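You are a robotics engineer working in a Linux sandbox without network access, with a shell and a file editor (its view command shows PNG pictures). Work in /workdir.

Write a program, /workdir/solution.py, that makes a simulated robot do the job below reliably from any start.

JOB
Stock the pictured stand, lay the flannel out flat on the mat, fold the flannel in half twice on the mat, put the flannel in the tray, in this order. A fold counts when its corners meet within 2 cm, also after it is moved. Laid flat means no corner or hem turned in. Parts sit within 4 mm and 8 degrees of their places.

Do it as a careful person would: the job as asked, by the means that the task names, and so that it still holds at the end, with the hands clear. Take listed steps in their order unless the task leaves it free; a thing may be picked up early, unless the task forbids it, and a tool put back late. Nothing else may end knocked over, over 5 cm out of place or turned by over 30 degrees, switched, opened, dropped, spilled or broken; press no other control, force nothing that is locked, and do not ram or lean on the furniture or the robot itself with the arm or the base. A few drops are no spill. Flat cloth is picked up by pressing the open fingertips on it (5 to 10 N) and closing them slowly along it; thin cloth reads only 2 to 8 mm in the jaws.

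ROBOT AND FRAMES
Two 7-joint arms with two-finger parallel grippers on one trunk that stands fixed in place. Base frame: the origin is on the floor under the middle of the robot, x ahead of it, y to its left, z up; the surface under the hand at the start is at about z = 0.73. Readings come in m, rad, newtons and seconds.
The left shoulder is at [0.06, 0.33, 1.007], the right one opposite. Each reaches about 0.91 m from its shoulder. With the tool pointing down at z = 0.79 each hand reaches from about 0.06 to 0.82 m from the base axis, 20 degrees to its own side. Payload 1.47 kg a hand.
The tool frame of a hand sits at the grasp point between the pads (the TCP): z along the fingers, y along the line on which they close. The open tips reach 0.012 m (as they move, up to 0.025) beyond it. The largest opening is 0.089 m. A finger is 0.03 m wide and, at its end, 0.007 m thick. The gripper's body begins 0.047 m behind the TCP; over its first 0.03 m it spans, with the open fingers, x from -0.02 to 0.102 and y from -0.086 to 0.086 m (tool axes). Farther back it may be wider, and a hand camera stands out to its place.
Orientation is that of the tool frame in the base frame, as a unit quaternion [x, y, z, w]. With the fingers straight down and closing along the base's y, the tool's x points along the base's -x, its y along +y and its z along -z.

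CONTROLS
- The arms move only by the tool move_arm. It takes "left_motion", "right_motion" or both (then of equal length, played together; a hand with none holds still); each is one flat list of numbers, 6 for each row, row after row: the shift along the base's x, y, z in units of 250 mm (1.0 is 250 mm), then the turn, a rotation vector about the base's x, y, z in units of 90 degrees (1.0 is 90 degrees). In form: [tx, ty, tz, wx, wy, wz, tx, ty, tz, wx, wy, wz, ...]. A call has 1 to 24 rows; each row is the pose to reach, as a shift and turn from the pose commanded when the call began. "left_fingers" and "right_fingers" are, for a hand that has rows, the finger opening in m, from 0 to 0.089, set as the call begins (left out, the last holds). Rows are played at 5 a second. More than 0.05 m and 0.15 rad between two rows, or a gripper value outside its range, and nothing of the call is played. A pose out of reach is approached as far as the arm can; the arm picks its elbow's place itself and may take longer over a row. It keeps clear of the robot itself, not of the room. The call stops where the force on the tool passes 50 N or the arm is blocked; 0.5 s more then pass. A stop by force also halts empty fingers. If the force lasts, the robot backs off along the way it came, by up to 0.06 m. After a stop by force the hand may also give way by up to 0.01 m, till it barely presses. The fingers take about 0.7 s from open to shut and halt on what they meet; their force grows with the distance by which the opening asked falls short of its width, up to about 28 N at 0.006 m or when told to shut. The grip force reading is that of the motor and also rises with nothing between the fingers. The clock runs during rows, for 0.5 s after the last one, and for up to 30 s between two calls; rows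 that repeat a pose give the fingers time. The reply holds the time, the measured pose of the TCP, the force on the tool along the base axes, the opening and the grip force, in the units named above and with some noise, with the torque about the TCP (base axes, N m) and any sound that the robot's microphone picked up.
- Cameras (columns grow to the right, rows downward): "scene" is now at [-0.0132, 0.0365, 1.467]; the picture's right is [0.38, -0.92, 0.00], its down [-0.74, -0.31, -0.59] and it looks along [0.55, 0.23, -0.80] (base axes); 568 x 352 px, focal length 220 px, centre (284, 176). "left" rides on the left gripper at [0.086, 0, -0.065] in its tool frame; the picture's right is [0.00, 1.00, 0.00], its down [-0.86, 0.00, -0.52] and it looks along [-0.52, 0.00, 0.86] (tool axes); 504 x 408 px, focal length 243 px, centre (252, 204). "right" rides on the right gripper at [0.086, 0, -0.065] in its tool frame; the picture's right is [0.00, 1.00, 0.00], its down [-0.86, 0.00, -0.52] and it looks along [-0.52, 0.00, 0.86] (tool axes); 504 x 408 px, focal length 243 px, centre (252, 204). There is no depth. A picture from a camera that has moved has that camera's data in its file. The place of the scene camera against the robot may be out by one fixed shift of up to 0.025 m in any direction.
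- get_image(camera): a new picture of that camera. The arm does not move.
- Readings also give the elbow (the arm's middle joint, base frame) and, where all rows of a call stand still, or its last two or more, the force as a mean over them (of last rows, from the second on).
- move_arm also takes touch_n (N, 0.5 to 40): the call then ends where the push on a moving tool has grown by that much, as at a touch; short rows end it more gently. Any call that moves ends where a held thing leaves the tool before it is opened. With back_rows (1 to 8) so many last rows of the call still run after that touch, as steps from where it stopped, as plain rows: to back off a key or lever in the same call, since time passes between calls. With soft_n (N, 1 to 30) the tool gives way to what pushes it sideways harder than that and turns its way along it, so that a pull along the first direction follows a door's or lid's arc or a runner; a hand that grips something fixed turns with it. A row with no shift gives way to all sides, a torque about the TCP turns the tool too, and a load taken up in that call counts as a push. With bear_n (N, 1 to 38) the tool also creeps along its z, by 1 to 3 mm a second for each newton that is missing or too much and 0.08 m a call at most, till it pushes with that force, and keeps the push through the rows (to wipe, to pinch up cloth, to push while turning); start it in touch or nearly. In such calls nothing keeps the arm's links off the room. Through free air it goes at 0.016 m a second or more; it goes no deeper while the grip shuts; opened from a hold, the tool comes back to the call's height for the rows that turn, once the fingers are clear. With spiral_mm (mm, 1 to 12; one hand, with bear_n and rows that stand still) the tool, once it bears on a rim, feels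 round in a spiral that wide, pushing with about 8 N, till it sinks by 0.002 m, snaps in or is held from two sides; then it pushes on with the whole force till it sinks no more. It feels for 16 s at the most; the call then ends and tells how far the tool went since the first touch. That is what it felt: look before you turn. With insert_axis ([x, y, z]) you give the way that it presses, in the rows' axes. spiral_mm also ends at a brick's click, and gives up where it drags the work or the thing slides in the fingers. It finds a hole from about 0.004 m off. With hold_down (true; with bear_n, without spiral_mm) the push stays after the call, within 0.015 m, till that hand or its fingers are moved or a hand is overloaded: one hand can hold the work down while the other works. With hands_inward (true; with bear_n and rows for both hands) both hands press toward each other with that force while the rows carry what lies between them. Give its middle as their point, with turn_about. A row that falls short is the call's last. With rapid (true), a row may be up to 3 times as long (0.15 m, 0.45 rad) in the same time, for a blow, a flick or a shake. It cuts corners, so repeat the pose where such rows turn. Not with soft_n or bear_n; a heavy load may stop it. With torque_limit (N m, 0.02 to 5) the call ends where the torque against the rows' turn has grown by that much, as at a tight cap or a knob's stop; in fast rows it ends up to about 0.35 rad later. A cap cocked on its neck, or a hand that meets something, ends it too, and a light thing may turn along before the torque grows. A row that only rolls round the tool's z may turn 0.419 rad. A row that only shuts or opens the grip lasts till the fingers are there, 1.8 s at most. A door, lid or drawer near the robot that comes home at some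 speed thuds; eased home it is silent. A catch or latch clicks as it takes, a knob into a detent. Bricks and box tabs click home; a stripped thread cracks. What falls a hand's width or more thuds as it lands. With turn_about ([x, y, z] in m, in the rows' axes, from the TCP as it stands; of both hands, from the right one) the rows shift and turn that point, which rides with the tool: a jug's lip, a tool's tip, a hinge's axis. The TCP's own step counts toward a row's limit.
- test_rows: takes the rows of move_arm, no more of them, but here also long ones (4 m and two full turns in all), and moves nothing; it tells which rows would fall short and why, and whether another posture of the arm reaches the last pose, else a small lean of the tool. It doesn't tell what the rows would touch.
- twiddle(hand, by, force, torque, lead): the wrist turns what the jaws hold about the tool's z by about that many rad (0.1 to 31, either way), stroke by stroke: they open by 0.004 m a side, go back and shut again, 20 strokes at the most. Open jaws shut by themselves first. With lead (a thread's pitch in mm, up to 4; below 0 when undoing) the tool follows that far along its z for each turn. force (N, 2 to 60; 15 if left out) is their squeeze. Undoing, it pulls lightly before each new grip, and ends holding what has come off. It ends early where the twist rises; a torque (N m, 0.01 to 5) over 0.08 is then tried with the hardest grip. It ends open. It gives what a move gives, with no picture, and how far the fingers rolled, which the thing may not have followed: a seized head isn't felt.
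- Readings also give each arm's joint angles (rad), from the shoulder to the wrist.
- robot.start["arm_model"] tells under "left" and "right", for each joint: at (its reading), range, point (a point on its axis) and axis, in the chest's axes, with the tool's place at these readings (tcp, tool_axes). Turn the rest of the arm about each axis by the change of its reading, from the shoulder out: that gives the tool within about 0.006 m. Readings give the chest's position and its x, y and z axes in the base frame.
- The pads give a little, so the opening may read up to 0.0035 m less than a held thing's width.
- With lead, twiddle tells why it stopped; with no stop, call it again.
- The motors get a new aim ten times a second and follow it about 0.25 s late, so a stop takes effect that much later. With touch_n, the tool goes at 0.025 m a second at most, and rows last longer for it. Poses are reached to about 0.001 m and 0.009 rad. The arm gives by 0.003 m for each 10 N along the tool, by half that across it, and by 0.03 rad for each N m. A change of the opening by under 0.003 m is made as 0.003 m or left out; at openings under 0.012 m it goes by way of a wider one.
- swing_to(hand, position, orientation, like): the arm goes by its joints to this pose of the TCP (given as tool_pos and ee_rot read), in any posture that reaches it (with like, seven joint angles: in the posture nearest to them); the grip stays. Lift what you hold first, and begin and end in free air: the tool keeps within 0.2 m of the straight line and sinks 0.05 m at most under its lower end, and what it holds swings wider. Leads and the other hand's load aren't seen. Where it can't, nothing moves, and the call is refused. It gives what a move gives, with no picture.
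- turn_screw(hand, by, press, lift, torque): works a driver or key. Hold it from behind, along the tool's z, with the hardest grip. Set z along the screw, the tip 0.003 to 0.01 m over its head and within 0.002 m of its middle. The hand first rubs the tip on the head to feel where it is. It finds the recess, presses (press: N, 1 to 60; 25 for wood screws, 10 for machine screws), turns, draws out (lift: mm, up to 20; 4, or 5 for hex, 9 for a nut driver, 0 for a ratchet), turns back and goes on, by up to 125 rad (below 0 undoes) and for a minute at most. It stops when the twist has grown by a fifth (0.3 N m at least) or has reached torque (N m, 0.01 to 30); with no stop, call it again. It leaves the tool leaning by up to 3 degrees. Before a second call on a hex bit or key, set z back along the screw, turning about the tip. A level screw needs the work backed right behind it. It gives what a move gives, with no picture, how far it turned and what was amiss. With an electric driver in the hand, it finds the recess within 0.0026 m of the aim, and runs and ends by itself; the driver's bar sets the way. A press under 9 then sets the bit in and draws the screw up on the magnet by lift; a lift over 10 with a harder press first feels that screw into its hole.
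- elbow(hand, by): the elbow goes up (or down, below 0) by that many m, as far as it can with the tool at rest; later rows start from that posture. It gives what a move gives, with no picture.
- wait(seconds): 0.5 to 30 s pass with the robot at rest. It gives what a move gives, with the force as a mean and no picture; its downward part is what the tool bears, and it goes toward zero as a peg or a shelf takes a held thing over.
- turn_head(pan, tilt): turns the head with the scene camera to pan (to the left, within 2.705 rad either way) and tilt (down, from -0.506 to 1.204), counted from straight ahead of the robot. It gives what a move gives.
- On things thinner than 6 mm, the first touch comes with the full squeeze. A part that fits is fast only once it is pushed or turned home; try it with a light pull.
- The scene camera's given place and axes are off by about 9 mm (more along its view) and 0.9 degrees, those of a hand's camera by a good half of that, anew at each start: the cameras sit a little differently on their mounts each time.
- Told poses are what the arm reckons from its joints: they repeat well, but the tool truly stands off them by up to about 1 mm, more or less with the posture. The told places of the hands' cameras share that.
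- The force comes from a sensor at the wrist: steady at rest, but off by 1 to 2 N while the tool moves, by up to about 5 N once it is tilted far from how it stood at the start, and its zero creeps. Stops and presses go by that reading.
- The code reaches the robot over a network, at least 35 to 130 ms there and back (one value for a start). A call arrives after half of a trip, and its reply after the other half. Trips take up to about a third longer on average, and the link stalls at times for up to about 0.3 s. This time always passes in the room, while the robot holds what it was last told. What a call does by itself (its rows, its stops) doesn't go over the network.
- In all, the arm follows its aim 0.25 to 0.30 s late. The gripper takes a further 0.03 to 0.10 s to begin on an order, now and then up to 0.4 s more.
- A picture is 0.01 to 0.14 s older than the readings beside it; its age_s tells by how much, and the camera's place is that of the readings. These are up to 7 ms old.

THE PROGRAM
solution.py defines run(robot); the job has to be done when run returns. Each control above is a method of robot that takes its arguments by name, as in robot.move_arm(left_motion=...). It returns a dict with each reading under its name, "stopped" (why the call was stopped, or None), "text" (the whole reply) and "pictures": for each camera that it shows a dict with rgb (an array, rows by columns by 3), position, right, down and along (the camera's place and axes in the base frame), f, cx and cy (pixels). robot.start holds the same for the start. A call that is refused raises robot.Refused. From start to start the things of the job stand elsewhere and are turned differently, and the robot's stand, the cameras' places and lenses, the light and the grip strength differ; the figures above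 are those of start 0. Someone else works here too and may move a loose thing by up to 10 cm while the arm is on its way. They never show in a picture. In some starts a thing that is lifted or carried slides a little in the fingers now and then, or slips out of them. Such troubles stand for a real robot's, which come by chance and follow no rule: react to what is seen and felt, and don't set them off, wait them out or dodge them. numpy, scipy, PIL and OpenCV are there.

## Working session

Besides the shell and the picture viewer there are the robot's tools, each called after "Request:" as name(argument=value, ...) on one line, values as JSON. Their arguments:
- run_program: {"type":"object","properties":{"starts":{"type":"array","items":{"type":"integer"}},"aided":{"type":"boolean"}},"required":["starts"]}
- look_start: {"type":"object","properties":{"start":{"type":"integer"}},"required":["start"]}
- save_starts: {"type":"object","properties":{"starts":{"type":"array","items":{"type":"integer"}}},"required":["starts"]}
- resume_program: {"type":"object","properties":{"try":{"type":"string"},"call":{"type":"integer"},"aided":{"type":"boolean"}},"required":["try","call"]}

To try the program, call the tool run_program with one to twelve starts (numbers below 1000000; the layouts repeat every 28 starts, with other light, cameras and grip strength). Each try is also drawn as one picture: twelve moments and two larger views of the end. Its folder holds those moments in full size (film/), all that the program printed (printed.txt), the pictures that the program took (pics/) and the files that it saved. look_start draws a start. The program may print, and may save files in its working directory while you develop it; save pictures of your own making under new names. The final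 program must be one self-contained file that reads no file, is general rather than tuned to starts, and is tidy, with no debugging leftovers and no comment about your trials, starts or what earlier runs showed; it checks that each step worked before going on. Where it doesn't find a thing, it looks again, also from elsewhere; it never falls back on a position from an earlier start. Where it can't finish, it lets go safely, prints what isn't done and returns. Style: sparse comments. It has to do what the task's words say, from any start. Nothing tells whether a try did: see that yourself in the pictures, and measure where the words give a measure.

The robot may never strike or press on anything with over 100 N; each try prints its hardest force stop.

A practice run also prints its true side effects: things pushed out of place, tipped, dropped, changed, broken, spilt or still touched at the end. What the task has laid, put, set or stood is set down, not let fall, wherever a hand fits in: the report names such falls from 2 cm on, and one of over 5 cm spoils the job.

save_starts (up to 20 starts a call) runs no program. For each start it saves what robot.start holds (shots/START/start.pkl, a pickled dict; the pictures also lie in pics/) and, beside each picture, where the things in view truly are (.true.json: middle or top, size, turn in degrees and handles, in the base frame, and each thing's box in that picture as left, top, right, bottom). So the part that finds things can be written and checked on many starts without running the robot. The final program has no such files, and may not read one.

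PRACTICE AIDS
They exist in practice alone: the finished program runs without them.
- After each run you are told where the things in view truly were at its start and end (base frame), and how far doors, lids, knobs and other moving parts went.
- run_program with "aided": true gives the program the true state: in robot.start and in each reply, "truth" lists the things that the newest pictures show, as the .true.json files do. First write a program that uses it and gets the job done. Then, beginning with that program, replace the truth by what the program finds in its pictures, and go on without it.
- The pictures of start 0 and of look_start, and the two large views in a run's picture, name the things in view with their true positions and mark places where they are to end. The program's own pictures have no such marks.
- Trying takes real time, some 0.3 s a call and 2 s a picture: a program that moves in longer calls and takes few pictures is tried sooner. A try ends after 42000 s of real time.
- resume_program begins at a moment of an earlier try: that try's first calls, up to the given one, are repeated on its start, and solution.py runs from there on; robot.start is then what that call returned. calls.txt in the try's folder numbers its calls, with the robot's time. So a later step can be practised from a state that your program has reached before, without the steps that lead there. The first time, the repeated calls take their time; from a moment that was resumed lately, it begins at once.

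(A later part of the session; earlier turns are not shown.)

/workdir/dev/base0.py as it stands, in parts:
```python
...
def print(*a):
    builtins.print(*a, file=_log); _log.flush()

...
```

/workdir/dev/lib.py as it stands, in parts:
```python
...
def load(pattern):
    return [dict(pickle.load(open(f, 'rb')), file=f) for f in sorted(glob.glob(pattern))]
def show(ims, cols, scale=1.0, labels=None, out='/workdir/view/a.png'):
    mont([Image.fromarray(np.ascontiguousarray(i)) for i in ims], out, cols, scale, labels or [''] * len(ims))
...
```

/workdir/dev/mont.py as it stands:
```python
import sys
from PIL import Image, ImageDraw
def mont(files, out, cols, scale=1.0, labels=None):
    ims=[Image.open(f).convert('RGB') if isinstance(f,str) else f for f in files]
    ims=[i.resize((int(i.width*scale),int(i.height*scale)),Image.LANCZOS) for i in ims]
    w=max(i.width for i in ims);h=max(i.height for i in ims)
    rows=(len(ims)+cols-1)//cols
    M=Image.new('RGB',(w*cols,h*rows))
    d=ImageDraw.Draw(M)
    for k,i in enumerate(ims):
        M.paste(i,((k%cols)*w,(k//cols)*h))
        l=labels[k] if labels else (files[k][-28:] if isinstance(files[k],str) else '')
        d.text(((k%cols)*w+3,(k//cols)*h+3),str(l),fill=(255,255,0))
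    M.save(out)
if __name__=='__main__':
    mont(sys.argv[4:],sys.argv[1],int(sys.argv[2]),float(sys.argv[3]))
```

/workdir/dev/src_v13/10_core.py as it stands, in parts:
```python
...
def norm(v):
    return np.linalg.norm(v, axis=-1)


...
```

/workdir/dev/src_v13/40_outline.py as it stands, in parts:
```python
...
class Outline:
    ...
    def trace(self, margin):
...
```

```bash
cd /workdir; cat > dev/clash.py <<'EOF'
import re, sys, glob, numpy as np
for run in sys.argv[1:]:
    for d in sorted(glob.glob(f'runs/{run}_start*')):
        try: lines = open(d + '/trace.txt').read().splitlines()
        except OSError: continue
        for l in lines:
            m = re.findall(r'\| ([lr]) (\[.*?\]) F(\[.*?\]) g(\S+) J(\[.*?\])', l)
            if len(m) != 2: continue
            (p, F, J), (q, G, K) = [[np.array(eval(x)) for x in (a[1], a[2], a[4])] for a in m]
            dist = np.linalg.norm(p - q)
            first = l.split()[1]
            if dist < 0.2 and (first.startswith('press') or (np.linalg.norm(F) > 6 and np.linalg.norm(F + G) < 0.5 * np.linalg.norm(F - G))):
                yl = np.arctan2(p[1] - .33, p[0] - .06) - np.pi + J[6]; yr = np.arctan2(q[1] + .33, q[0] - .06) - np.pi - K[6]
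                if first.startswith('press') or 'carry' in first:
                    print(d[5:], l.split()[0], first[:28], 'dist %.3f' % dist, 'line %.2f' % (np.arctan2(*(p - q)[1::-1]) - np.pi / 2), 'yaw %.1f %.1f' % (yl, yr), 'z %.3f %.3f' % (p[2], q[2]), F, G)
EOF
python3 dev/clash.py 060 062 072 078
```

```text
060_start420 388 press<take_together<take_bot dist 0.145 line -0.08 yaw -1.7 -4.7 z 0.765 0.766 [ 0.1 -0.6 -0.2] [ 0.2 -0.4  0.1]
060_start421 298 press<take_together<take_bot dist 0.146 line -0.05 yaw -1.6 -4.6 z 0.765 0.765 [ 0.2 -0.3 -0.5] [ 0.  -0.1 -0.2]
060_start422 265 press<take_together<take_bot dist 0.144 line -0.09 yaw -1.7 -4.8 z 0.765 0.765 [ 0.6  0.1 -0.2] [-0.3  0.2  0.2]
060_start425 252 press<take_together<take_bot dist 0.146 line 0.01 yaw -1.7 -4.5 z 0.766 0.765 [0.3 0.3 0. ] [-0.1 -0.1  0.4]
060_start426 296 press<take_together<take_bot dist 0.143 line -0.09 yaw -1.7 -4.7 z 0.765 0.766 [-0.1  0.2  0.3] [-0.5  1.5 -0.2]
060_start428 344 press<take_together<take_bot dist 0.146 line -0.09 yaw -1.8 -4.7 z 0.766 0.765 [ 0.1 -0.3  0.3] [-0.4  0.  -0.1]
060_start429 416 press<take_together<take_bot dist 0.146 line -0.03 yaw -1.6 -4.6 z 0.766 0.765 [-0.4  0.8  0.3] [-0.2  0.2 -0.5]
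060_start429 448 press<take_together<take_bot dist 0.144 line 0.00 yaw -1.5 -4.5 z 0.766 0.765 [-0.5  0.6  0.4] [-0.1  0.3  0. ]
060_start431 303 press<take_together<take_bot dist 0.145 line -0.03 yaw -1.7 -4.8 z 0.765 0.765 [0.1 0.6 0.6] [ 0.2  0.1 -0.1]
060_start435 254 press<take_together<take_bot dist 0.144 line -0.04 yaw -1.5 -4.9 z 0.765 0.765 [-0.1 -0.4  0.5] [ 0.3 -0.2  0.2]
060_start438 253 press<take_together<take_bot dist 0.144 line -0.12 yaw -1.8 -4.8 z 0.766 0.766 [ 0.8  0.2 -0.5] [ 0.1 -0.2 -0.3]
060_start440 426 press<take_together<take_bot dist 0.144 line -0.03 yaw -1.8 -4.5 z 0.766 0.766 [ 0.   0.4 -0.2] [ 0.   0.3 -0.2]
060_start443 259 press<take_together<take_bot dist 0.146 line -0.09 yaw -1.8 -4.8 z 0.765 0.766 [-0.2  0.   0. ] [-0.3 -0.1  0.6]
062_start448 270 press<take_together<take_bot dist 0.144 line -0.04 yaw -1.7 -4.7 z 0.765 0.765 [0.2 0.  0.1] [-0.7  0.3  0. ]
062_start449 245 press<take_together<take_bot dist 0.145 line -0.05 yaw -1.7 -5.0 z 0.766 0.766 [ 0.6 -1.1  0. ] [-0.7 -0.4  0.5]
062_start450 381 press<take_together<take_bot dist 0.143 line -0.07 yaw -1.8 -4.6 z 0.765 0.766 [0.5 0.3 0.1] [-0.3 -0.4  0.7]
062_start452 460 press<take_together<take_bot dist 0.145 line -0.10 yaw -1.8 -4.6 z 0.765 0.765 [-0.8  0.   0.3] [-0.1 -0.2  0.4]
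062_start453 256 carry<lay_down<second_fold dist 0.133 line 0.05 yaw -1.8 -4.5 z 0.768 0.770 [ 1.  -7.8  2.5] [0.8 9.3 1.9]
062_start453 288 press<take_together<take_bot dist 0.143 line -0.14 yaw -1.9 -4.8 z 0.766 0.765 [0.2 0.  0. ] [0.1 0.8 0.4]
062_start460 261 press<take_together<take_bot dist 0.144 line -0.02 yaw -1.7 -4.5 z 0.765 0.765 [0.2 0.6 0.4] [ 0.2  0.3 -0.2]
062_start462 260 press<take_together<take_bot dist 0.144 line -0.05 yaw -1.8 -4.9 z 0.765 0.766 [ 0.3 -0.2  0. ] [ 0.2  0.5 -0.2]
072_start504 396 press_crease<run dist 0.137 line -0.13 yaw -1.8 -5.0 z 0.777 0.777 [-0.6  0.2  0.5] [-0.4 -0.5 -0.3]
072_start504 397 press_crease<run dist 0.137 line -0.13 yaw -1.8 -5.0 z 0.762 0.757 [-0.81  0.24  0.39] [-0.76 -0.49 -0.19]
072_start504 399 press_crease<run dist 0.137 line -0.13 yaw -1.8 -5.0 z 0.812 0.808 [-0.6  0.3  0.1] [-0.8 -0.5 -0.4]
072_start504 422 press<take_together<take_bot dist 0.143 line -0.13 yaw -1.8 -4.9 z 0.766 0.765 [-0.5  0.4  0.1] [-0.5 -0.5 -0.3]
072_start506 454 press<take_together<take_bot dist 0.146 line -0.05 yaw -1.8 -4.7 z 0.765 0.766 [-0.5  0.9 -0.2] [-0.4  0.5  0.2]
072_start507 367 press_crease<run dist 0.139 line -0.08 yaw -1.7 -5.1 z 0.777 0.778 [-0.3  0.4 -0.2] [ 0.2 -0.3  0.3]
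072_start507 368 press_crease<run dist 0.138 line -0.08 yaw -1.7 -5.2 z 0.758 0.761 [ 0.    0.05 -0.52] [ 0.26 -0.37  0.34]
072_start507 370 press_crease<run dist 0.139 line -0.08 yaw -1.7 -5.0 z 0.808 0.811 [-0.3  0.4 -0.7] [ 0.2 -0.6  0. ]
072_start507 393 press<take_together<take_bot dist 0.144 line -0.10 yaw -1.8 -5.1 z 0.765 0.766 [-0.8  0.1 -0.4] [ 0.1 -0.5  0.2]
072_start513 412 press<take_together<take_bot dist 0.143 line -0.13 yaw -1.8 -4.9 z 0.765 0.765 [0.6 0.8 0.5] [-0.9 -0.3  0.5]
072_start515 707 press_crease<run dist 0.137 line -0.09 yaw -1.8 -5.1 z 0.777 0.777 [ 0.4 -0.3  0.6] [ 0.3 -0.2  0. ]
072_start515 708 press_crease<run dist 0.137 line -0.10 yaw -1.8 -5.1 z 0.763 0.758 [ 0.56 -0.24  0.57] [ 0.23 -0.06 -0.12]
072_start515 710 press_crease<run dist 0.137 line -0.09 yaw -1.8 -5.0 z 0.814 0.808 [ 0.4 -0.1  0. ] [ 0.4 -0.3  0. ]
072_start515 733 press<take_together<take_bot dist 0.144 line -0.12 yaw -1.9 -4.8 z 0.766 0.766 [ 0.6 -0.1  0.6] [ 0.2 -0.3 -0.1]
072_start515 768 press<take_together<take_bot dist 0.141 line -0.07 yaw -1.8 -4.7 z 0.765 0.766 [ 0.6 -0.1  0.5] [ 0.3 -0.2  0. ]
072_start518 453 press_crease<run dist 0.139 line -0.18 yaw -1.9 -1.8 z 0.783 0.771 [-1.5  1.8 15.1] [  2.3  -2.  -15.8]
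072_start518 454 press_crease<run dist 0.135 line -0.16 yaw -1.9 -1.8 z 0.774 0.757 [0.04 0.47 2.92] [2.27 0.66 3.34]
072_start518 456 press_crease<run dist 0.138 line -0.16 yaw -1.9 -1.8 z 0.823 0.803 [ 0.1 -0.3 -0.7] [ 0.5  0.  -0.2]
072_start518 473 press<take_together<take_bot dist 0.146 line -0.22 yaw -2.0 -1.9 z 0.770 0.759 [-0.2  4.4 12.2] [  1.1  -4.3 -12.9]
072_start518 506 press<take_together<take_bot dist 0.142 line -0.12 yaw -1.9 -4.9 z 0.765 0.766 [ 0.5  0.  -1. ] [ 0.5  0.  -0.2]
072_start519 460 press_crease<run dist 0.135 line -0.16 yaw -1.9 -4.8 z 0.777 0.778 [-0.1 -0.1  0.1] [ 0.5 -0.3  0. ]
072_start519 461 press_crease<run dist 0.136 line -0.15 yaw -1.9 -4.8 z 0.760 0.759 [ 0.03 -0.46  0.02] [ 0.76 -0.24 -0.14]
072_start519 463 press_crease<run dist 0.135 line -0.15 yaw -2.0 -4.8 z 0.811 0.808 [-0.4 -0.1 -0.3] [ 0.7 -0.3 -0.3]
072_start519 487 press<take_together<take_bot dist 0.141 line -0.13 yaw -1.7 -5.1 z 0.765 0.765 [ 0.  -0.4  0.2] [ 0.7 -0.5  0. ]
072_start523 760 press_crease<run dist 0.138 line -0.02 yaw -1.6 -4.5 z 0.777 0.778 [0.4 0.4 0.7] [-0.2  0.1 -0.4]
072_start523 761 press_crease<run dist 0.137 line -0.03 yaw -1.6 -4.5 z 0.764 0.757 [0.57 0.78 0.74] [-0.21  0.22 -0.3 ]
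072_start523 763 press_crease<run dist 0.138 line -0.03 yaw -1.6 -4.5 z 0.815 0.808 [0.2 0.8 0.4] [-0.2  0.4 -0.6]
072_start526 506 press<take_together<take_bot dist 0.145 line -0.07 yaw -1.7 -4.8 z 0.765 0.765 [ 0.3 -0.3 -0.3] [-0.2 -0.6 -0.1]
072_start529 459 carry<lay<spread dist 0.170 line -0.04 yaw -1.6 -4.6 z 1.098 1.103 [ 0.3  -7.16 -0.19] [-0.4   7.98  0.31]
072_start531 449 press_crease<run dist 0.139 line -0.09 yaw -1.8 -4.7 z 0.778 0.777 [ 0.  -0.6  0.1] [0.1 0.3 0.7]
072_start531 450 press_crease<run dist 0.139 line -0.09 yaw -1.8 -4.7 z 0.761 0.760 [-0.55 -0.49  0.  ] [0.03 0.16 0.39]
072_start531 452 press_crease<run dist 0.140 line -0.08 yaw -1.8 -4.7 z 0.811 0.810 [-0.9 -0.6  0.2] [-0.1  0.   0.2]
072_start531 475 press<take_together<take_bot dist 0.145 line -0.12 yaw -1.9 -5.0 z 0.766 0.765 [-0.9 -0.3  0.1] [0.1 0.2 0.4]
078_start536 308 carry<take_up<second_fold dist 0.133 line -0.04 yaw -1.6 -4.4 z 0.947 0.940 [-0.9 -7.2  1.9] [ 1.4  7.3 -2.6]
078_start536 310 carry<lay_down<second_fold dist 0.134 line -0.03 yaw -1.6 -4.4 z 0.913 0.905 [-0.09 -6.99  1.26] [ 1.14  7.25 -2.38]
078_start536 311 carry<lay_down<second_fold dist 0.133 line 0.04 yaw -1.6 -4.3 z 0.769 0.768 [ 0.8 -7.2  3.7] [1.4 7.7 0.9]
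078_start536 328 press<take_packet<take_both dist 0.148 line -0.26 yaw -2.0 -2.4 z 0.769 0.760 [-1.3  3.2 12.9] [  2.5  -3.3 -13.2]
078_start536 360 press<take_packet<take_both dist 0.151 line -0.35 yaw -2.0 -1.7 z 0.769 0.760 [ 1.   4.2 10.4] [  0.4  -4.3 -10.8]
078_start536 392 press<take_packet<take_both dist 0.150 line -0.42 yaw -2.1 -1.8 z 0.770 0.760 [0.1 3.8 9.7] [  0.9  -3.3 -10.1]
078_start536 412 carry<let_go<run dist 0.157 line -0.44 yaw -2.0 -1.7 z 0.786 0.780 [-0.8  1.8  9.6] [  2.   -2.1 -10.4]
078_start536 414 carry<release<let_go dist 0.164 line -0.42 yaw -2.0 -1.8 z 0.832 0.827 [-0.4  2.5  7.6] [ 0.8 -2.5 -8.1]
078_start537 246 press<take_packet<take_both dist 0.145 line -0.09 yaw -1.7 -4.9 z 0.766 0.765 [0.1 0.  0.2] [-0.3 -0.2  0.1]
078_start537 291 press<take_packet<take_both dist 0.144 line 0.08 yaw -1.6 -4.6 z 0.765 0.766 [0.1 0.  0.2] [-0.4  0.   0.2]
078_start540 353 press<take_packet<take_both dist 0.144 line -0.14 yaw -1.9 -5.0 z 0.766 0.765 [ 0.8  0.  -0.4] [0.2 0.  0.3]
078_start540 396 press<take_packet<take_both dist 0.142 line 0.03 yaw -1.7 -4.8 z 0.766 0.765 [ 0.8 -0.4 -0.2] [0.  0.  0.5]
078_start540 442 press<take_packet<take_both dist 0.145 line -0.01 yaw -1.7 -4.8 z 0.766 0.765 [ 0.6  0.1 -0.5] [ 0.4 -0.3  0.4]
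078_start540 484 press<take_packet<take_both dist 0.141 line -0.04 yaw -1.7 -4.7 z 0.765 0.766 [ 0.6 -0.1 -0.7] [0.  0.3 0.2]
078_start540 530 press<take_packet<take_both dist 0.143 line -0.04 yaw -1.7 -4.8 z 0.765 0.766 [ 0.8 -0.3 -0.5] [ 0.  -0.1  0.6]
078_start544 423 press<take_packet<take_both dist 0.143 line -0.07 yaw -1.8 -4.8 z 0.765 0.765 [ 0.1 -0.5 -0.2] [-0.5 -0.2  0.7]
078_start544 469 press<take_packet<take_both dist 0.141 line -0.05 yaw -1.8 -5.0 z 0.766 0.766 [-0.1 -0.7 -0.4] [-0.4 -0.3  1. ]
078_start544 516 press<take_packet<take_both dist 0.141 line -0.02 yaw -1.6 -4.9 z 0.765 0.766 [-0.1 -0.6 -0.5] [-0.6 -0.6  1.3]
078_start545 307 press<take_packet<take_both dist 0.146 line -0.04 yaw -1.7 -4.8 z 0.765 0.765 [-0.5 -0.3  0.2] [ 0.  -0.5  0.6]
078_start545 352 press<take_packet<take_both dist 0.145 line -0.01 yaw -1.7 -4.8 z 0.765 0.765 [-0.7 -0.2 -0.1] [ 0.1 -0.2  0.5]
078_start545 394 press<take_packet<take_both dist 0.146 line -0.02 yaw -1.7 -4.8 z 0.765 0.765 [-0.3  0.   0. ] [ 0.3 -0.2  0.5]
078_start545 436 press<take_packet<take_both dist 0.146 line -0.01 yaw -1.7 -4.8 z 0.765 0.765 [-0.3 -0.2  0.1] [-0.1 -0.3  0.5]
078_start546 296 press<take_packet<take_both dist 0.146 line -0.05 yaw -1.9 -4.9 z 0.766 0.765 [0.6 0.6 0.1] [-0.3 -0.3  0. ]
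078_start546 341 press<take_packet<take_both dist 0.145 line -0.11 yaw -1.8 -4.8 z 0.766 0.765 [0.4 0.5 0.3] [-0.3  0.1 -0.3]
078_start546 387 press<take_packet<take_both dist 0.143 line -0.08 yaw -1.9 -4.9 z 0.765 0.765 [0.6 0.4 0.1] [-0.3  0.1 -0.4]
```

```bash
cd /workdir; cat dev/s2.py; ls runs/078_start540 | grep dbgarc | head -20; grep -n "^PACKET" dev/src_v*/50_cloth.py; cat dev/lab_r2.py dev/lab_r2_run.py
```

```text
exec(open('/workdir/dev/lib.py').read())
import sys
rows=[]
for r in sys.argv[1:]:
    ps=load('/workdir/runs/%s_start*/p*_right_dbg*.pkl'%r)
    rows.append([p for p in ps if 'high' not in p['file'] and 'free' not in p['file']])
n=max(map(len,rows)); ims=[];labs=[]
for ps in rows:
    ims+=[p['rgb'][175:275,165:335] for p in ps]+[np.zeros((100,170,3),np.uint8)]*(n-len(ps)); labs+=[p['file'].split('/')[-2][:3]+p['file'].split('dbg')[-1][:-4] for p in ps]+['']*(n-len(ps))
show(ims,n if len(rows)>1 else 4,11.0/n if len(rows)>1 else 2.6,labs)
p357_left_dbgarc.pkl
p358_right_dbgarc.pkl
p360_left_dbgarc.pkl
p361_right_dbgarc.pkl
p363_left_dbgarc.pkl
p364_right_dbgarc.pkl
p366_left_dbgarc.pkl
p367_right_dbgarc.pkl
p369_left_dbgarc.pkl
p370_right_dbgarc.pkl
p400_left_dbgarc.pkl
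p401_right_dbgarc.pkl
p403_left_dbgarc.pkl
p404_right_dbgarc.pkl
p406_left_dbgarc.pkl
p407_right_dbgarc.pkl
p409_left_dbgarc.pkl
p410_right_dbgarc.pkl
p412_left_dbgarc.pkl
p413_right_dbgarc.pkl
dev/src_v10/50_cloth.py:13:PACKET = Bite(0.036, 0.012, 0.048, 0.012, 0.018, 0.04, 7, 0, 0.007)
dev/src_v11/50_cloth.py:13:PACKET = Bite(0.036, 0.012, 0.048, 0.012, 0.018, 0.04, 7, 0, 0.007)
dev/src_v12/50_cloth.py:14:PACKET = Bite(0.036, 0.012, 0.048, 0.012, 0.018, 0.04, 7, 0, 0.007, 0.003, 0)
dev/src_v13/50_cloth.py:15:PACKET = Bite(0.038, 0.012, 0.046, 0.035, 0.019, 0.04, 3, 0, 0.007, 0.003, 0.141, 0)
dev/src_v3/50_cloth.py:11:PACKET = Bite(0.036, 0.048, 0.012, 0.018, 0.04, 7, 0, 0.007)
dev/src_v4/50_cloth.py:13:PACKET = Bite(0.036, 0.012, 0.048, 0.012, 0.018, 0.04, 7, 0, 0.007)
dev/src_v5/50_cloth.py:13:PACKET = Bite(0.036, 0.012, 0.048, 0.012, 0.018, 0.04, 7, 0, 0.007)
dev/src_v6/50_cloth.py:13:PACKET = Bite(0.036, 0.012, 0.048, 0.012, 0.018, 0.04, 7, 0, 0.007)
dev/src_v7/50_cloth.py:13:PACKET = Bite(0.036, 0.012, 0.048, 0.012, 0.018, 0.04, 7, 0, 0.007)
dev/src_v8/50_cloth.py:13:PACKET = Bite(0.036, 0.012, 0.048, 0.012, 0.018, 0.04, 7, 0, 0.007)
dev/src_v9/50_cloth.py:13:PACKET = Bite(0.036, 0.012, 0.048, 0.012, 0.018, 0.04, 7, 0, 0.007)

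ORDER = [2, 1, 0, 3]
def pic(f, tag, hands=('right',)):
    def call():
        for h in hands: f.rig.look(h)
    call.__code__ = call.__code__.replace(co_name='dbg' + tag)
    call()
def note(f, tag, hands=('right',)):
    pic(f, tag, hands)
    c = corners()[ORDER]; e = np.round((c - f.tips('right')) * 1000).astype(int); r = np.round((c - c[1]) * 1000).astype(int)
    text = ('hang %s y %s' % (-e[:, 2], r[:, 1]) if tag == 'high' else 'x %s y %s z %s A%.0f' % (r[:, 0], r[:, 1], np.round((c[:, 2] - TABLE) * 1000).astype(int), 1000 * max(norm(a - b) for a in c for b in c)))
    builtins.print('%-5s' % tag, 'g%.1f,%.1f' % tuple(1000 * f.rig.gap(h) for h in HANDS), text, flush=True)
def ends(f, h):
    g = f.rig.gap(h); e = f.rig.pose(h).point(grid([0], (-g / 2 - 0.003, g / 2 + 0.003), [tip_reach(g)]))
    e = e[np.argsort(e[:, 0])]
    return '%.0f/%.1f %.0f/%.1f F%.0f' % (e[0, 0] * 1000, (e[0, 2] - TABLE) * 1000, e[1, 0] * 1000, (e[1, 2] - TABLE) * 1000, f.rig.force(h)[2])
class Sweep:
    def __init__(s, f, marks, depth, overlap=0.012):
        s.f, s.rig, s.depth = f, f.rig, depth
        s.pair = {h: p[0] for h, p in f.at_ends(marks, [PACKET._replace(depth=depth, overlap=overlap)] * 2).items()}
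        s.pair = {h: p._replace(yaw=wrap(p.yaw, f.rig.aim[h].yaw, PI)) for h, p in s.pair.items()}
        s.inward = s.pair['left'].inward
        s.anchor = {h: p.mark + unit(marks[1] - marks[0]) * side * overlap + s.inward * depth for (h, p), side in zip(s.pair.items(), (1, -1))}
        s.said = []
    def pose(s, h, gap, z, tilt, slide=0.0):
        """inner finger's inner edge at the anchor, height z"""
        q = Pose((0, 0, 0), s.pair[h].yaw, s.inward * tilt)
        side = np.sign(q.rot.apply([0, 1, 0])[:2] @ s.inward)
        return Pose.by_point(vec(s.anchor[h] + s.inward * slide, z), q.yaw, q.lean, (0, side * gap / 2, tip_reach(gap)))
    def inner_z(s, h):
        q, g = s.rig.aim[h], s.rig.gap(h); side = np.sign(q.rot.apply([0, 1, 0])[:2] @ s.inward)
        return q.point((0, side * g / 2, tip_reach(g)))[2]
    def start(s, gap, tilt, press):
        s.rig.move({h: [s.pose(h, gap, TABLE + 0.05, tilt)] for h in HANDS}, fingers=gap, rest=1)
        s.rig.move({h: [s.pose(h, gap, TABLE + 0.010, tilt)] for h in HANDS}, step=0.012, rest=1)
        if press: s.f.bear(list(HANDS), press)
        s.log('on')
    def to(s, gap, tilt, press, z=None, slide=0.0, look=True):
        s.rig.move({h: [s.pose(h, gap, s.inner_z(h) if z is None else TABLE + z, tilt, slide)] for h in HANDS}, fingers=gap, **({'bear_n': press} if press else {'rest': 1}))
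        s.log('g%d' % round(gap * 1000), look)
    def log(s, tag, look=True):
        s.said.append('%s: %s' % (tag, ends(s.f, 'right')))
        if look: pic(s.f, tag)
    def shut(s, rise=0):
        rig = s.rig
        if rise: rig.move({h: [rig.aim[h].moved(rise * UP)] for h in HANDS}, rest=1)
        rig.stay(HANDS, 1, fingers=0); s.log('shut', False); builtins.print(' | '.join(s.said)); note(s.f, 'shut', HANDS)
        rig.move({h: [Pose.by_point(s.f.tips(h) + 0.02 * UP, s.pair[h].yaw)] for h in HANDS}, step=0.008, rest=1)
        pic(s.f, 'up')
        s.f.holding = dict(s.pair)
def finish(f, depth):
    inward = f.holding['left'].inward
    places = {h: f.tips(h)[:2] for h in HANDS}; yaws = {h: f.rig.aim[h].yaw for h in HANDS}
    def along(path, step=0.022, rest=1):
        f.carry({h: [Stop(places[h] + s * inward, up, yaws[h]) for s, up in path] for h in HANDS}, -inward, step, rest=rest)
    L = SIDE / 2 - depth / 2
    along([(0.12, 0.19), (L + 0.08, 0.19)], rest=2); note(f, 'high')
    path = trailing(L, 0.08, 0.0035)
    along(path[1:2], 0.02, rest=2); along(path[2:], 0.024)
    f.release(-inward); note(f, 'free')
def base(s):
    s.start(s.depth + 0.012, 0.04, 7)
    for g in np.linspace(s.depth + 0.012, 0.012, 5)[1:]: s.to(g, 0.04, 7)
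    s.shut()
def low(s, drop=0.0045, press=7, last=0.012):
    s.start(s.depth + 0.012, drop / (s.depth + 0.018), press)
    for g in np.linspace(s.depth + 0.012, last, 5)[1:]: s.to(g, drop / (g + 0.006), press)
    s.shut()
MARKS = np.array([[0.3057, 0.2437], [0.2923, 0.0757]])
def finish(f, depth):
    inward = f.holding['left'].inward
    f.carry({h: [Stop(f.tips(h)[:2] + 0.06 * inward, 0.19, f.rig.aim[h].yaw)] for h in HANDS}, -inward, 0.022, rest=2); note(f, 'high')
def arc(s):
    d = s.depth
    s.start(d + 0.008, 0.04, 3)
    s.to(d - 0.003, 0.04, 0, 0.006)
    s.to(d - 0.009, 0.04, 0, 0.014)
    s.to(d - 0.016, 0.04, 0, 0.020)
    s.to(0.012, 0.04, 0, 0.022)
    s.to(0.012, 0.04, 0, 0.008)
    s.shut()
PLAN = {75: (low, 0.034), 76: (base, 0.044), 77: (arc, 0.038)}
def run(robot):
    rig, bench = lab(robot, '072_start507'); f = Folder(bench); bench.lowest = TABLE + 0.13
    C, D = f.tips('left')[:2], f.tips('right')[:2]; a = unit(D - C)
    f.holding = {'left': Pinch.across('left', C, a, left_of(a), CREASE, 0), 'right': Pinch.across('right', D, -a, left_of(a), LAYERS, 0)}
    f.release(vec(-1, 0))
    how, depth = PLAN[RUN]
    builtins.print(how.__name__, depth)
    s = Sweep(f, MARKS, depth); how(s); finish(f, depth)
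```

```bash
cd /workdir; cat > dev/s3.py <<'EOF'
exec(open('/workdir/dev/lib.py').read())
import sys
rows=[]
for a in sys.argv[1:]:
    st,k=a.split(':'); k=int(k)
    ps=load('/workdir/runs/078_start%s/p*_right_dbg*.pkl'%st)
    idx=[i for i,p in enumerate(ps) if 'dbgarc' in p['file']][5*k:5*k+5]
    rows.append([ps[i] for i in idx]+[ps[idx[-1]+1]])
ims=[];labs=[]
for a,ps in zip(sys.argv[1:],rows):
    ims+=[p['rgb'][165:275,165:335] for p in ps]; labs+=[a+p['file'].split('dbg')[-1][:-4] for p in ps]
show(ims,6,11.0/6,labs)
EOF
python3 dev/s3.py 537:0 537:1 540:0 540:1 545:0 545:1 546:0 544:0
```

```text
(no output)
```

View /workdir/view/a.png

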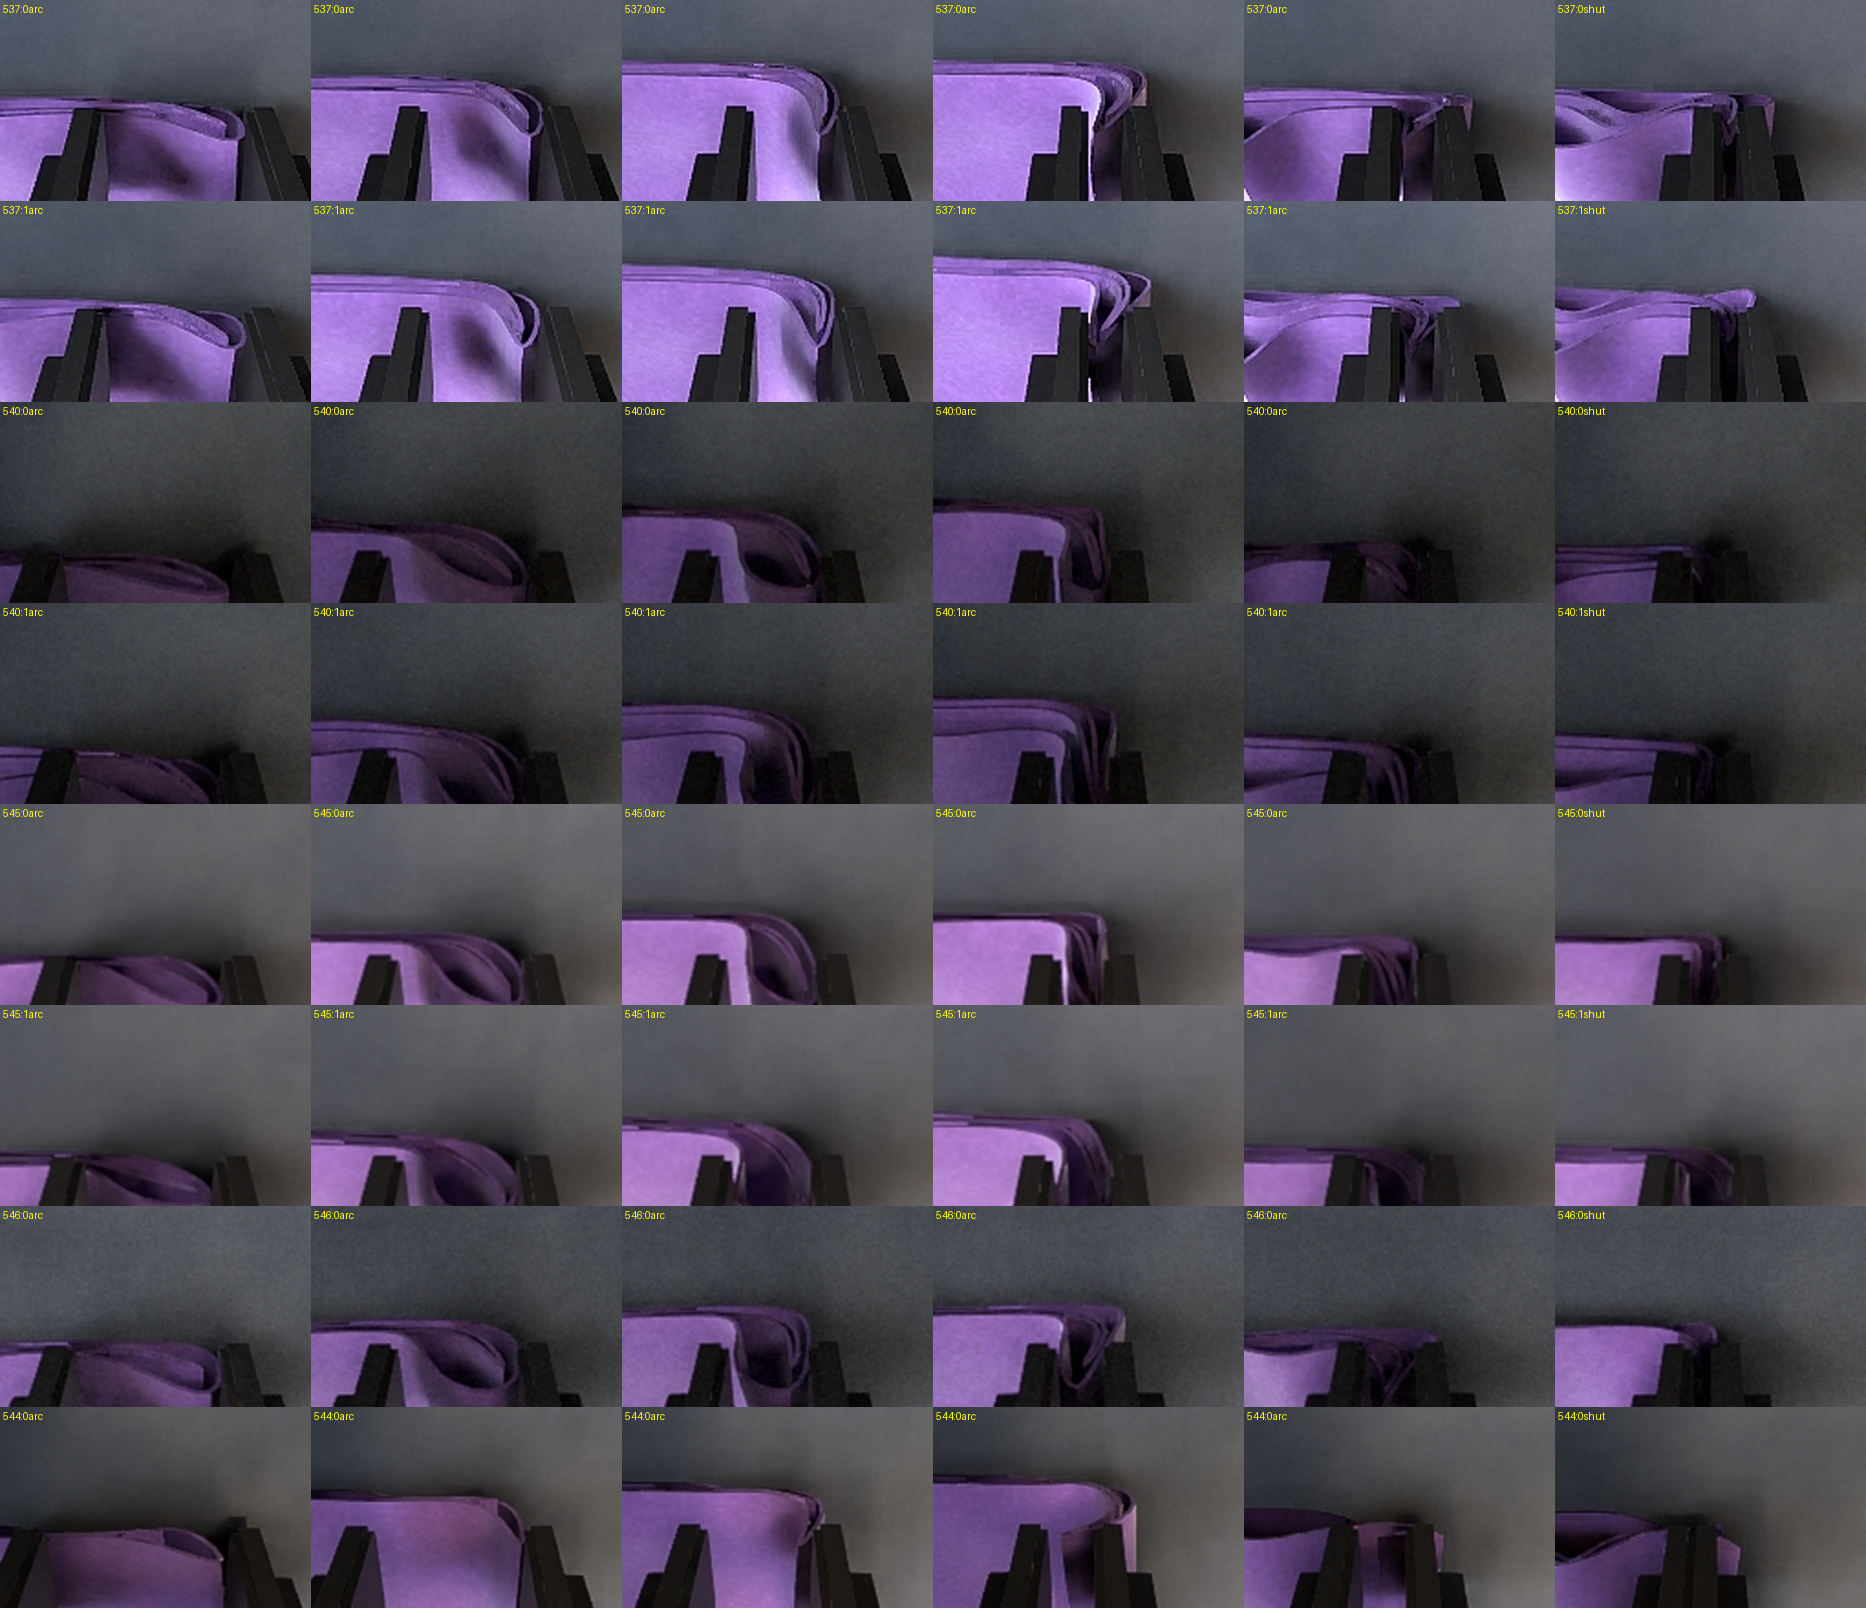

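```bash
cd /workdir; grep -n -A22 "def stroke" dev/src_v11/50_cloth.py dev/exp_c9.py | cut -c1-220 | head -60; grep -n STROKE dev/src_v1[12]/50_cloth.py | cut -c1-200; for d in runs/069_start*; do echo "== $d"; grep -E '^(fold2|stow|even|stroke)' $d/printed.txt | cut -c1-260; done | head -70
```

```text
dev/src_v11/50_cloth.py:15:STROKE = Bite(0, 0, 0, 0, 0, 0, 3, 0, 0.007)
dev/src_v11/50_cloth.py:569:        stroke = Pinch("right", place, vec(0, 0), 0, wrap(angle_of(way) + PI / 2, azimuth("right", place) - PI, PI), way, STROKE, 0)
dev/src_v11/50_cloth.py:573:        done = self.press([stroke]) and rig.go("right", rig.aim["right"].moved(vec(length * way, 0)), step=0.002, rest=2, bear_n=STROKE.press)
dev/src_v12/50_cloth.py:15:STROKE = Bite(0.008, 0.015, 0, 0, 0, 0, 4, 0, 0.022, 0, 0)
dev/src_v12/50_cloth.py:558:        pair = self.best_pair(self.at_ends(marks + STROKE.depth * inward, (STROKE, STROKE)), stops_of, -inward, 6)[1]
dev/src_v12/50_cloth.py:563:        if rig.move({hand: [pinch.pose(TABLE + STROKE.top)] for hand, pinch in pair.items()}, step=0.012, rest=1):
dev/src_v12/50_cloth.py:564:            rig.move({hand: [rig.aim[hand].moved(vec(-0.014 * inward, 0))] for hand in HANDS}, step=0.0018, rest=3, bear_n=STROKE.press)
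== runs/069_start479
== runs/069_start482
fold2 g3.6 g4.4 hang130,137,139,125 v0 170,162 f0.871 A21 x-3,0,-1,-19 y-6,0,-1,-9 z13,2,1,4 >3 t=568
even v0 171,178 f0.941 A21 x-3,0,-1,-19 y-6,0,-1,-9 z13,2,1,4 >3 t=591
even g3.6,4.0 hang134,147,149,146 v0 173,176 f0.942 A21 x-10,0,-1,-9 y-18,0,-13,-16 z9,5,1,1 >4 t=644
stow d36 g12.3,9.2 v0 170,175 f0.958 A19 x-9,0,0,-8 y-16,0,-13,-17 z10,6,1,1 >5 t=709
stow d29 g4.4,4.8 hang131,146,148,151 v1 176,176 f0.963 A26 x-13,0,0,2 y-15,0,-26,-23 z11,9,7,6 >6 t=765
== runs/069_start483
fold2 g3.6 g3.6 hang101,113,116,100 v0 174,173 f0.960 A33 x-5,0,1,-25 y8,0,17,-4 z16,1,3,1 >3 t=330
even g2.0,4.8 v0 235,222 f0.697 P14,46 far-74,-91 near-90,-121 z11,1,2,4 >0 t=374
== runs/069_start484
fold2 g4.0 g4.3 hang128,140,137,128 v1 173,177 f0.976 A26 x-7,0,-8,-20 y4,0,1,-5 z22,1,1,1 >3 t=452
even g5.3,6.5 hang139,150,150,148 v1 172,173 f0.984 A24 x-4,0,-1,-9 y5,0,-3,-6 z22,2,1,1 >4 t=508
stow d36 g4.0,6.5 hang124,143,149,150 v0 176,171 f0.955 A23 x-5,0,-2,-6 y1,0,-11,-13 z23,8,6,5 >6 t=599
== runs/069_start485
fold2 g4.1 g4.4 hang119,129,138,117 v1 172,176 f0.968 A27 x-2,0,7,-20 y-6,0,3,-1 z7,5,1,1 >3 t=410
even g4.4,3.1 hang141,161,163,147 v0 171,185 f0.935 A23 x-16,0,-3,-21 y-11,0,-5,-9 z7,6,1,2 >4 t=464
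stow d29 g11.9,2.7 v0 171,185 f0.938 A24 x-15,0,-3,-21 y-13,0,-6,-11 z7,6,1,2 >5 t=538
stow d36 g3.1,4.8 hang127,150,152,136 v0 174,182 f0.950 A28 x-20,0,-4,-20 y-16,0,-20,-19 z15,10,6,6 >6 t=603
== runs/069_start486
fold2 g3.1 g4.3 hang90,92,142,136 v0 210,183 f0.838 A66 x1,0,41,35 y-18,0,34,26 z5,5,7,1 >0 t=504
== runs/069_start489
fold2 g2.9 g4.0 hang143,152,109,106 v0 202,182 f0.860 A61 x0,0,-44,-46 y3,0,-26,-37 z7,4,6,1 >0 t=365
== runs/069_start491
== runs/069_start495
fold2 g3.5 g4.0 hang118,137,140,129 v1 174,178 f0.964 A34 x-10,0,3,-21 y1,0,9,-15 z21,7,4,1 >3 t=410
even g5.1,4.0 hang115,145,146,133 v0 173,186 f0.943 A36 x-21,0,1,-19 y-7,0,5,-25 z22,8,6,1 >4 t=466
stow d29 g4.0,2.9 v0 198,206 f0.805 P33,58 far-31,-88 near14,-143 z20,5,5,5 >0 t=552
== runs/069_start497
fold2 g3.5 g5.2 hang135,134,137,123 v1 172,174 f0.981 A23 x-1,0,-9,-21 y-1,0,-5,-8 z9,8,2,2 >3 t=538
even g4.1,6.1 hang134,144,149,145 v1 172,173 f0.973 A17 x-11,0,-1,-8 y-11,0,-9,-7 z5,13,5,2 >4 t=588
stow d29 g3.2,11.6 v0 170,175 f0.960 A17 x-9,0,0,-7 y-12,0,-9,-8 z5,12,4,2 >5 t=660
stow d36 g3.2,4.1 hang132,146,150,147 v1 172,173 f0.969 A21 x-13,0,-1,-3 y-15,0,-17,-12 z9,17,9,6 >6 t=723
== runs/069_start498
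fold2 g3.5 g4.3 hang110,121,117,115 v1 173,175 f0.977 A24 x-5,0,-2,-12 y9,0,5,1 z22,1,1,1 >3 t=384
even g4.3,5.5 hang141,153,150,151 v0 174,175 f0.956 A27 x-7,0,-3,-10 y9,0,-6,-7 z23,5,2,1 >4 t=435
stow d36 g3.5,4.1 hang129,145,142,151 v0 173,174 f0.957 A25 x-6,0,-3,-2 y7,0,-6,-5 z27,9,7,5 >6 t=519
== runs/069_start503
fold2 g3.2 g4.1 hang124,141,144,122 v0 174,183 f0.946 A25 x-14,0,2,-22 y-15,0,-3,-11 z12,3,1,1 >3 t=682
even g4.3,4.9 hang129,149,153,136 v0 176,182 f0.933 A27 x-15,0,2,-18 y-21,0,-6,-15 z12,4,1,1 >4 t=735
stow d29 g3.2,4.3 hang131,151,155,147 v0 174,181 f0.943 A25 x-18,0,-2,-15 y-16,0,-12,-15 z16,10,5,5 >6 t=815
```

```bash
cd /workdir; for r in 074 075 076 077; do cat runs/${r}_*/printed.txt | cut -c1-420 | head -6; done; diff dev/src_v10/50_cloth.py dev/src_v13/50_cloth.py | head -5; sed -n '/def close/,/def take_tip/p' dev/src_v10/50_cloth.py
```

```text
base 0.034
on: 280/0.9 332/3.4 F4 | g38: 286/2.2 330/4.1 F6 | g29: 295/2.5 330/3.6 F6 | g20: 303/3.0 330/4.1 F6 | g12: 311/3.6 331/4.4 F9 | shut: 314/4.9 328/5.4 F10
shut  g7.5,8.7 x [ -1   0  -6 -14] y [-1  0 -2 -2] z [9 5 2 1] A15
high  g3.9,6.3 hang [142 155 155 152] y [ -4   0 -10  -8]
free  g27.9,28.5 x [ -7   0  -7 -13] y [ -4   0 -13 -11] z [10  5  3  1] A17
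low 0.034
on: 280/-0.3 332/4.5 F5 | g38: 287/-0.0 330/4.4 F6 | g29: 294/0.0 330/4.5 F6 | g20: 304/0.1 331/4.8 F6 | g12: 314/0.1 332/5.1 F5 | shut: 316/2.9 330/6.6 F8
shut  g11.1,8.7 x [ -3   0  -4 -12] y [-2  0 -2 -1] z [9 4 2 1] A12
high  g8.4,5.1 hang [136 149 150 150] y [ 3  0 -4  2]
base 0.044
on: 281/0.3 343/3.3 F4 | g45: 288/1.9 339/4.0 F5 | g34: 301/2.2 339/3.6 F8 | g23: 310/3.0 340/4.1 F7 | g12: 322/3.5 341/4.3 F6 | shut: 326/4.1 337/4.5 F6
shut  g3.3,4.5 x [-11   0  -5 -14] y [-5  0 -2 -4] z [11  4  2  1] A15
high  g3.3,3.9 hang [127 149 150 152] y [-4  0 -2  4]
arc 0.038
on: 283/2.3 335/4.6 F3 | g35: 293/3.5 334/5.1 F1 | g29: 300/11.8 333/13.2 F0 | g22: 306/19.9 334/20.9 F0 | g12: 316/21.3 334/22.1 F-0 | g12: 317/8.4 335/9.2 F2 | shut: 320/8.6 332/9.1 F3
shut  g3.6,6.3 x [  0   0  -4 -12] y [-1  0 -1 -2] z [9 3 2 1] A14
high  g3.6,6.0 hang [132 140 140 142] y [ 5  0 -5  1]
7,14c7,16
< # top: the cloth's height.
< Bite = namedtuple("Bite", "depth overlap gap gathered drift tilt press rise top")
< HEM = Bite(0.034, 0.012, 0.044, 0.012, 0.016, 0.02, 6, 0, 0.002)
< SHEET = Bite(0.018, 0.012, 0.048, 0.022, 0, 0, 6, 0.006, 0.002)
    def close(self, pinches, bearing):
        """Closes the pressed fingers step by step and lifts a little. Returns whether each hand has caught cloth."""
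        rig, bite, hands = self.rig, pinches[0].bite, [pinch.hand for pinch in pinches]
        steps = max(1, round((bite.gap - bite.gathered) / 0.008))
        for opening in np.linspace(bite.gap, bite.gathered, steps + 1)[1:]:
            if bearing:
                rig.move({pinch.hand: [rig.aim[pinch.hand].moved(vec(pinch.inward * bite.drift / steps, 0))] for pinch in pinches},
                         fingers=opening, bear_n=bite.press)
                bearing = not rig.now["stopped"]
        if bearing:
            if bite.rise:
                rig.move({hand: [rig.aim[hand].moved(bite.rise * UP)] for hand in hands}, rest=1)
            rig.stay(hands, 1, fingers=0)
            dbg("  shut", [rig.gap(hand) for hand in hands])
            dbg_look(self, "shut", hands)
        rig.move({pinch.hand: [Pose.by_point(self.tips(pinch.hand) + 0.02 * UP, pinch.yaw)] for pinch in pinches}, step=0.008, rest=1)
        dbg("pinch", bearing, hands, [rig.gap(hand) for hand in hands])
        self.holding.update((pinch.hand, pinch) for pinch in pinches if bearing and 0.0015 <= rig.gap(pinch.hand) < 0.016)
        empty = [pinch for pinch in pinches if pinch.hand not in self.holding]
        self.missed += empty
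        if empty:
            rig.stay([pinch.hand for pinch in empty], 3, fingers=bite.gap)
        return not empty

    def take_tip(self, pinch):
```

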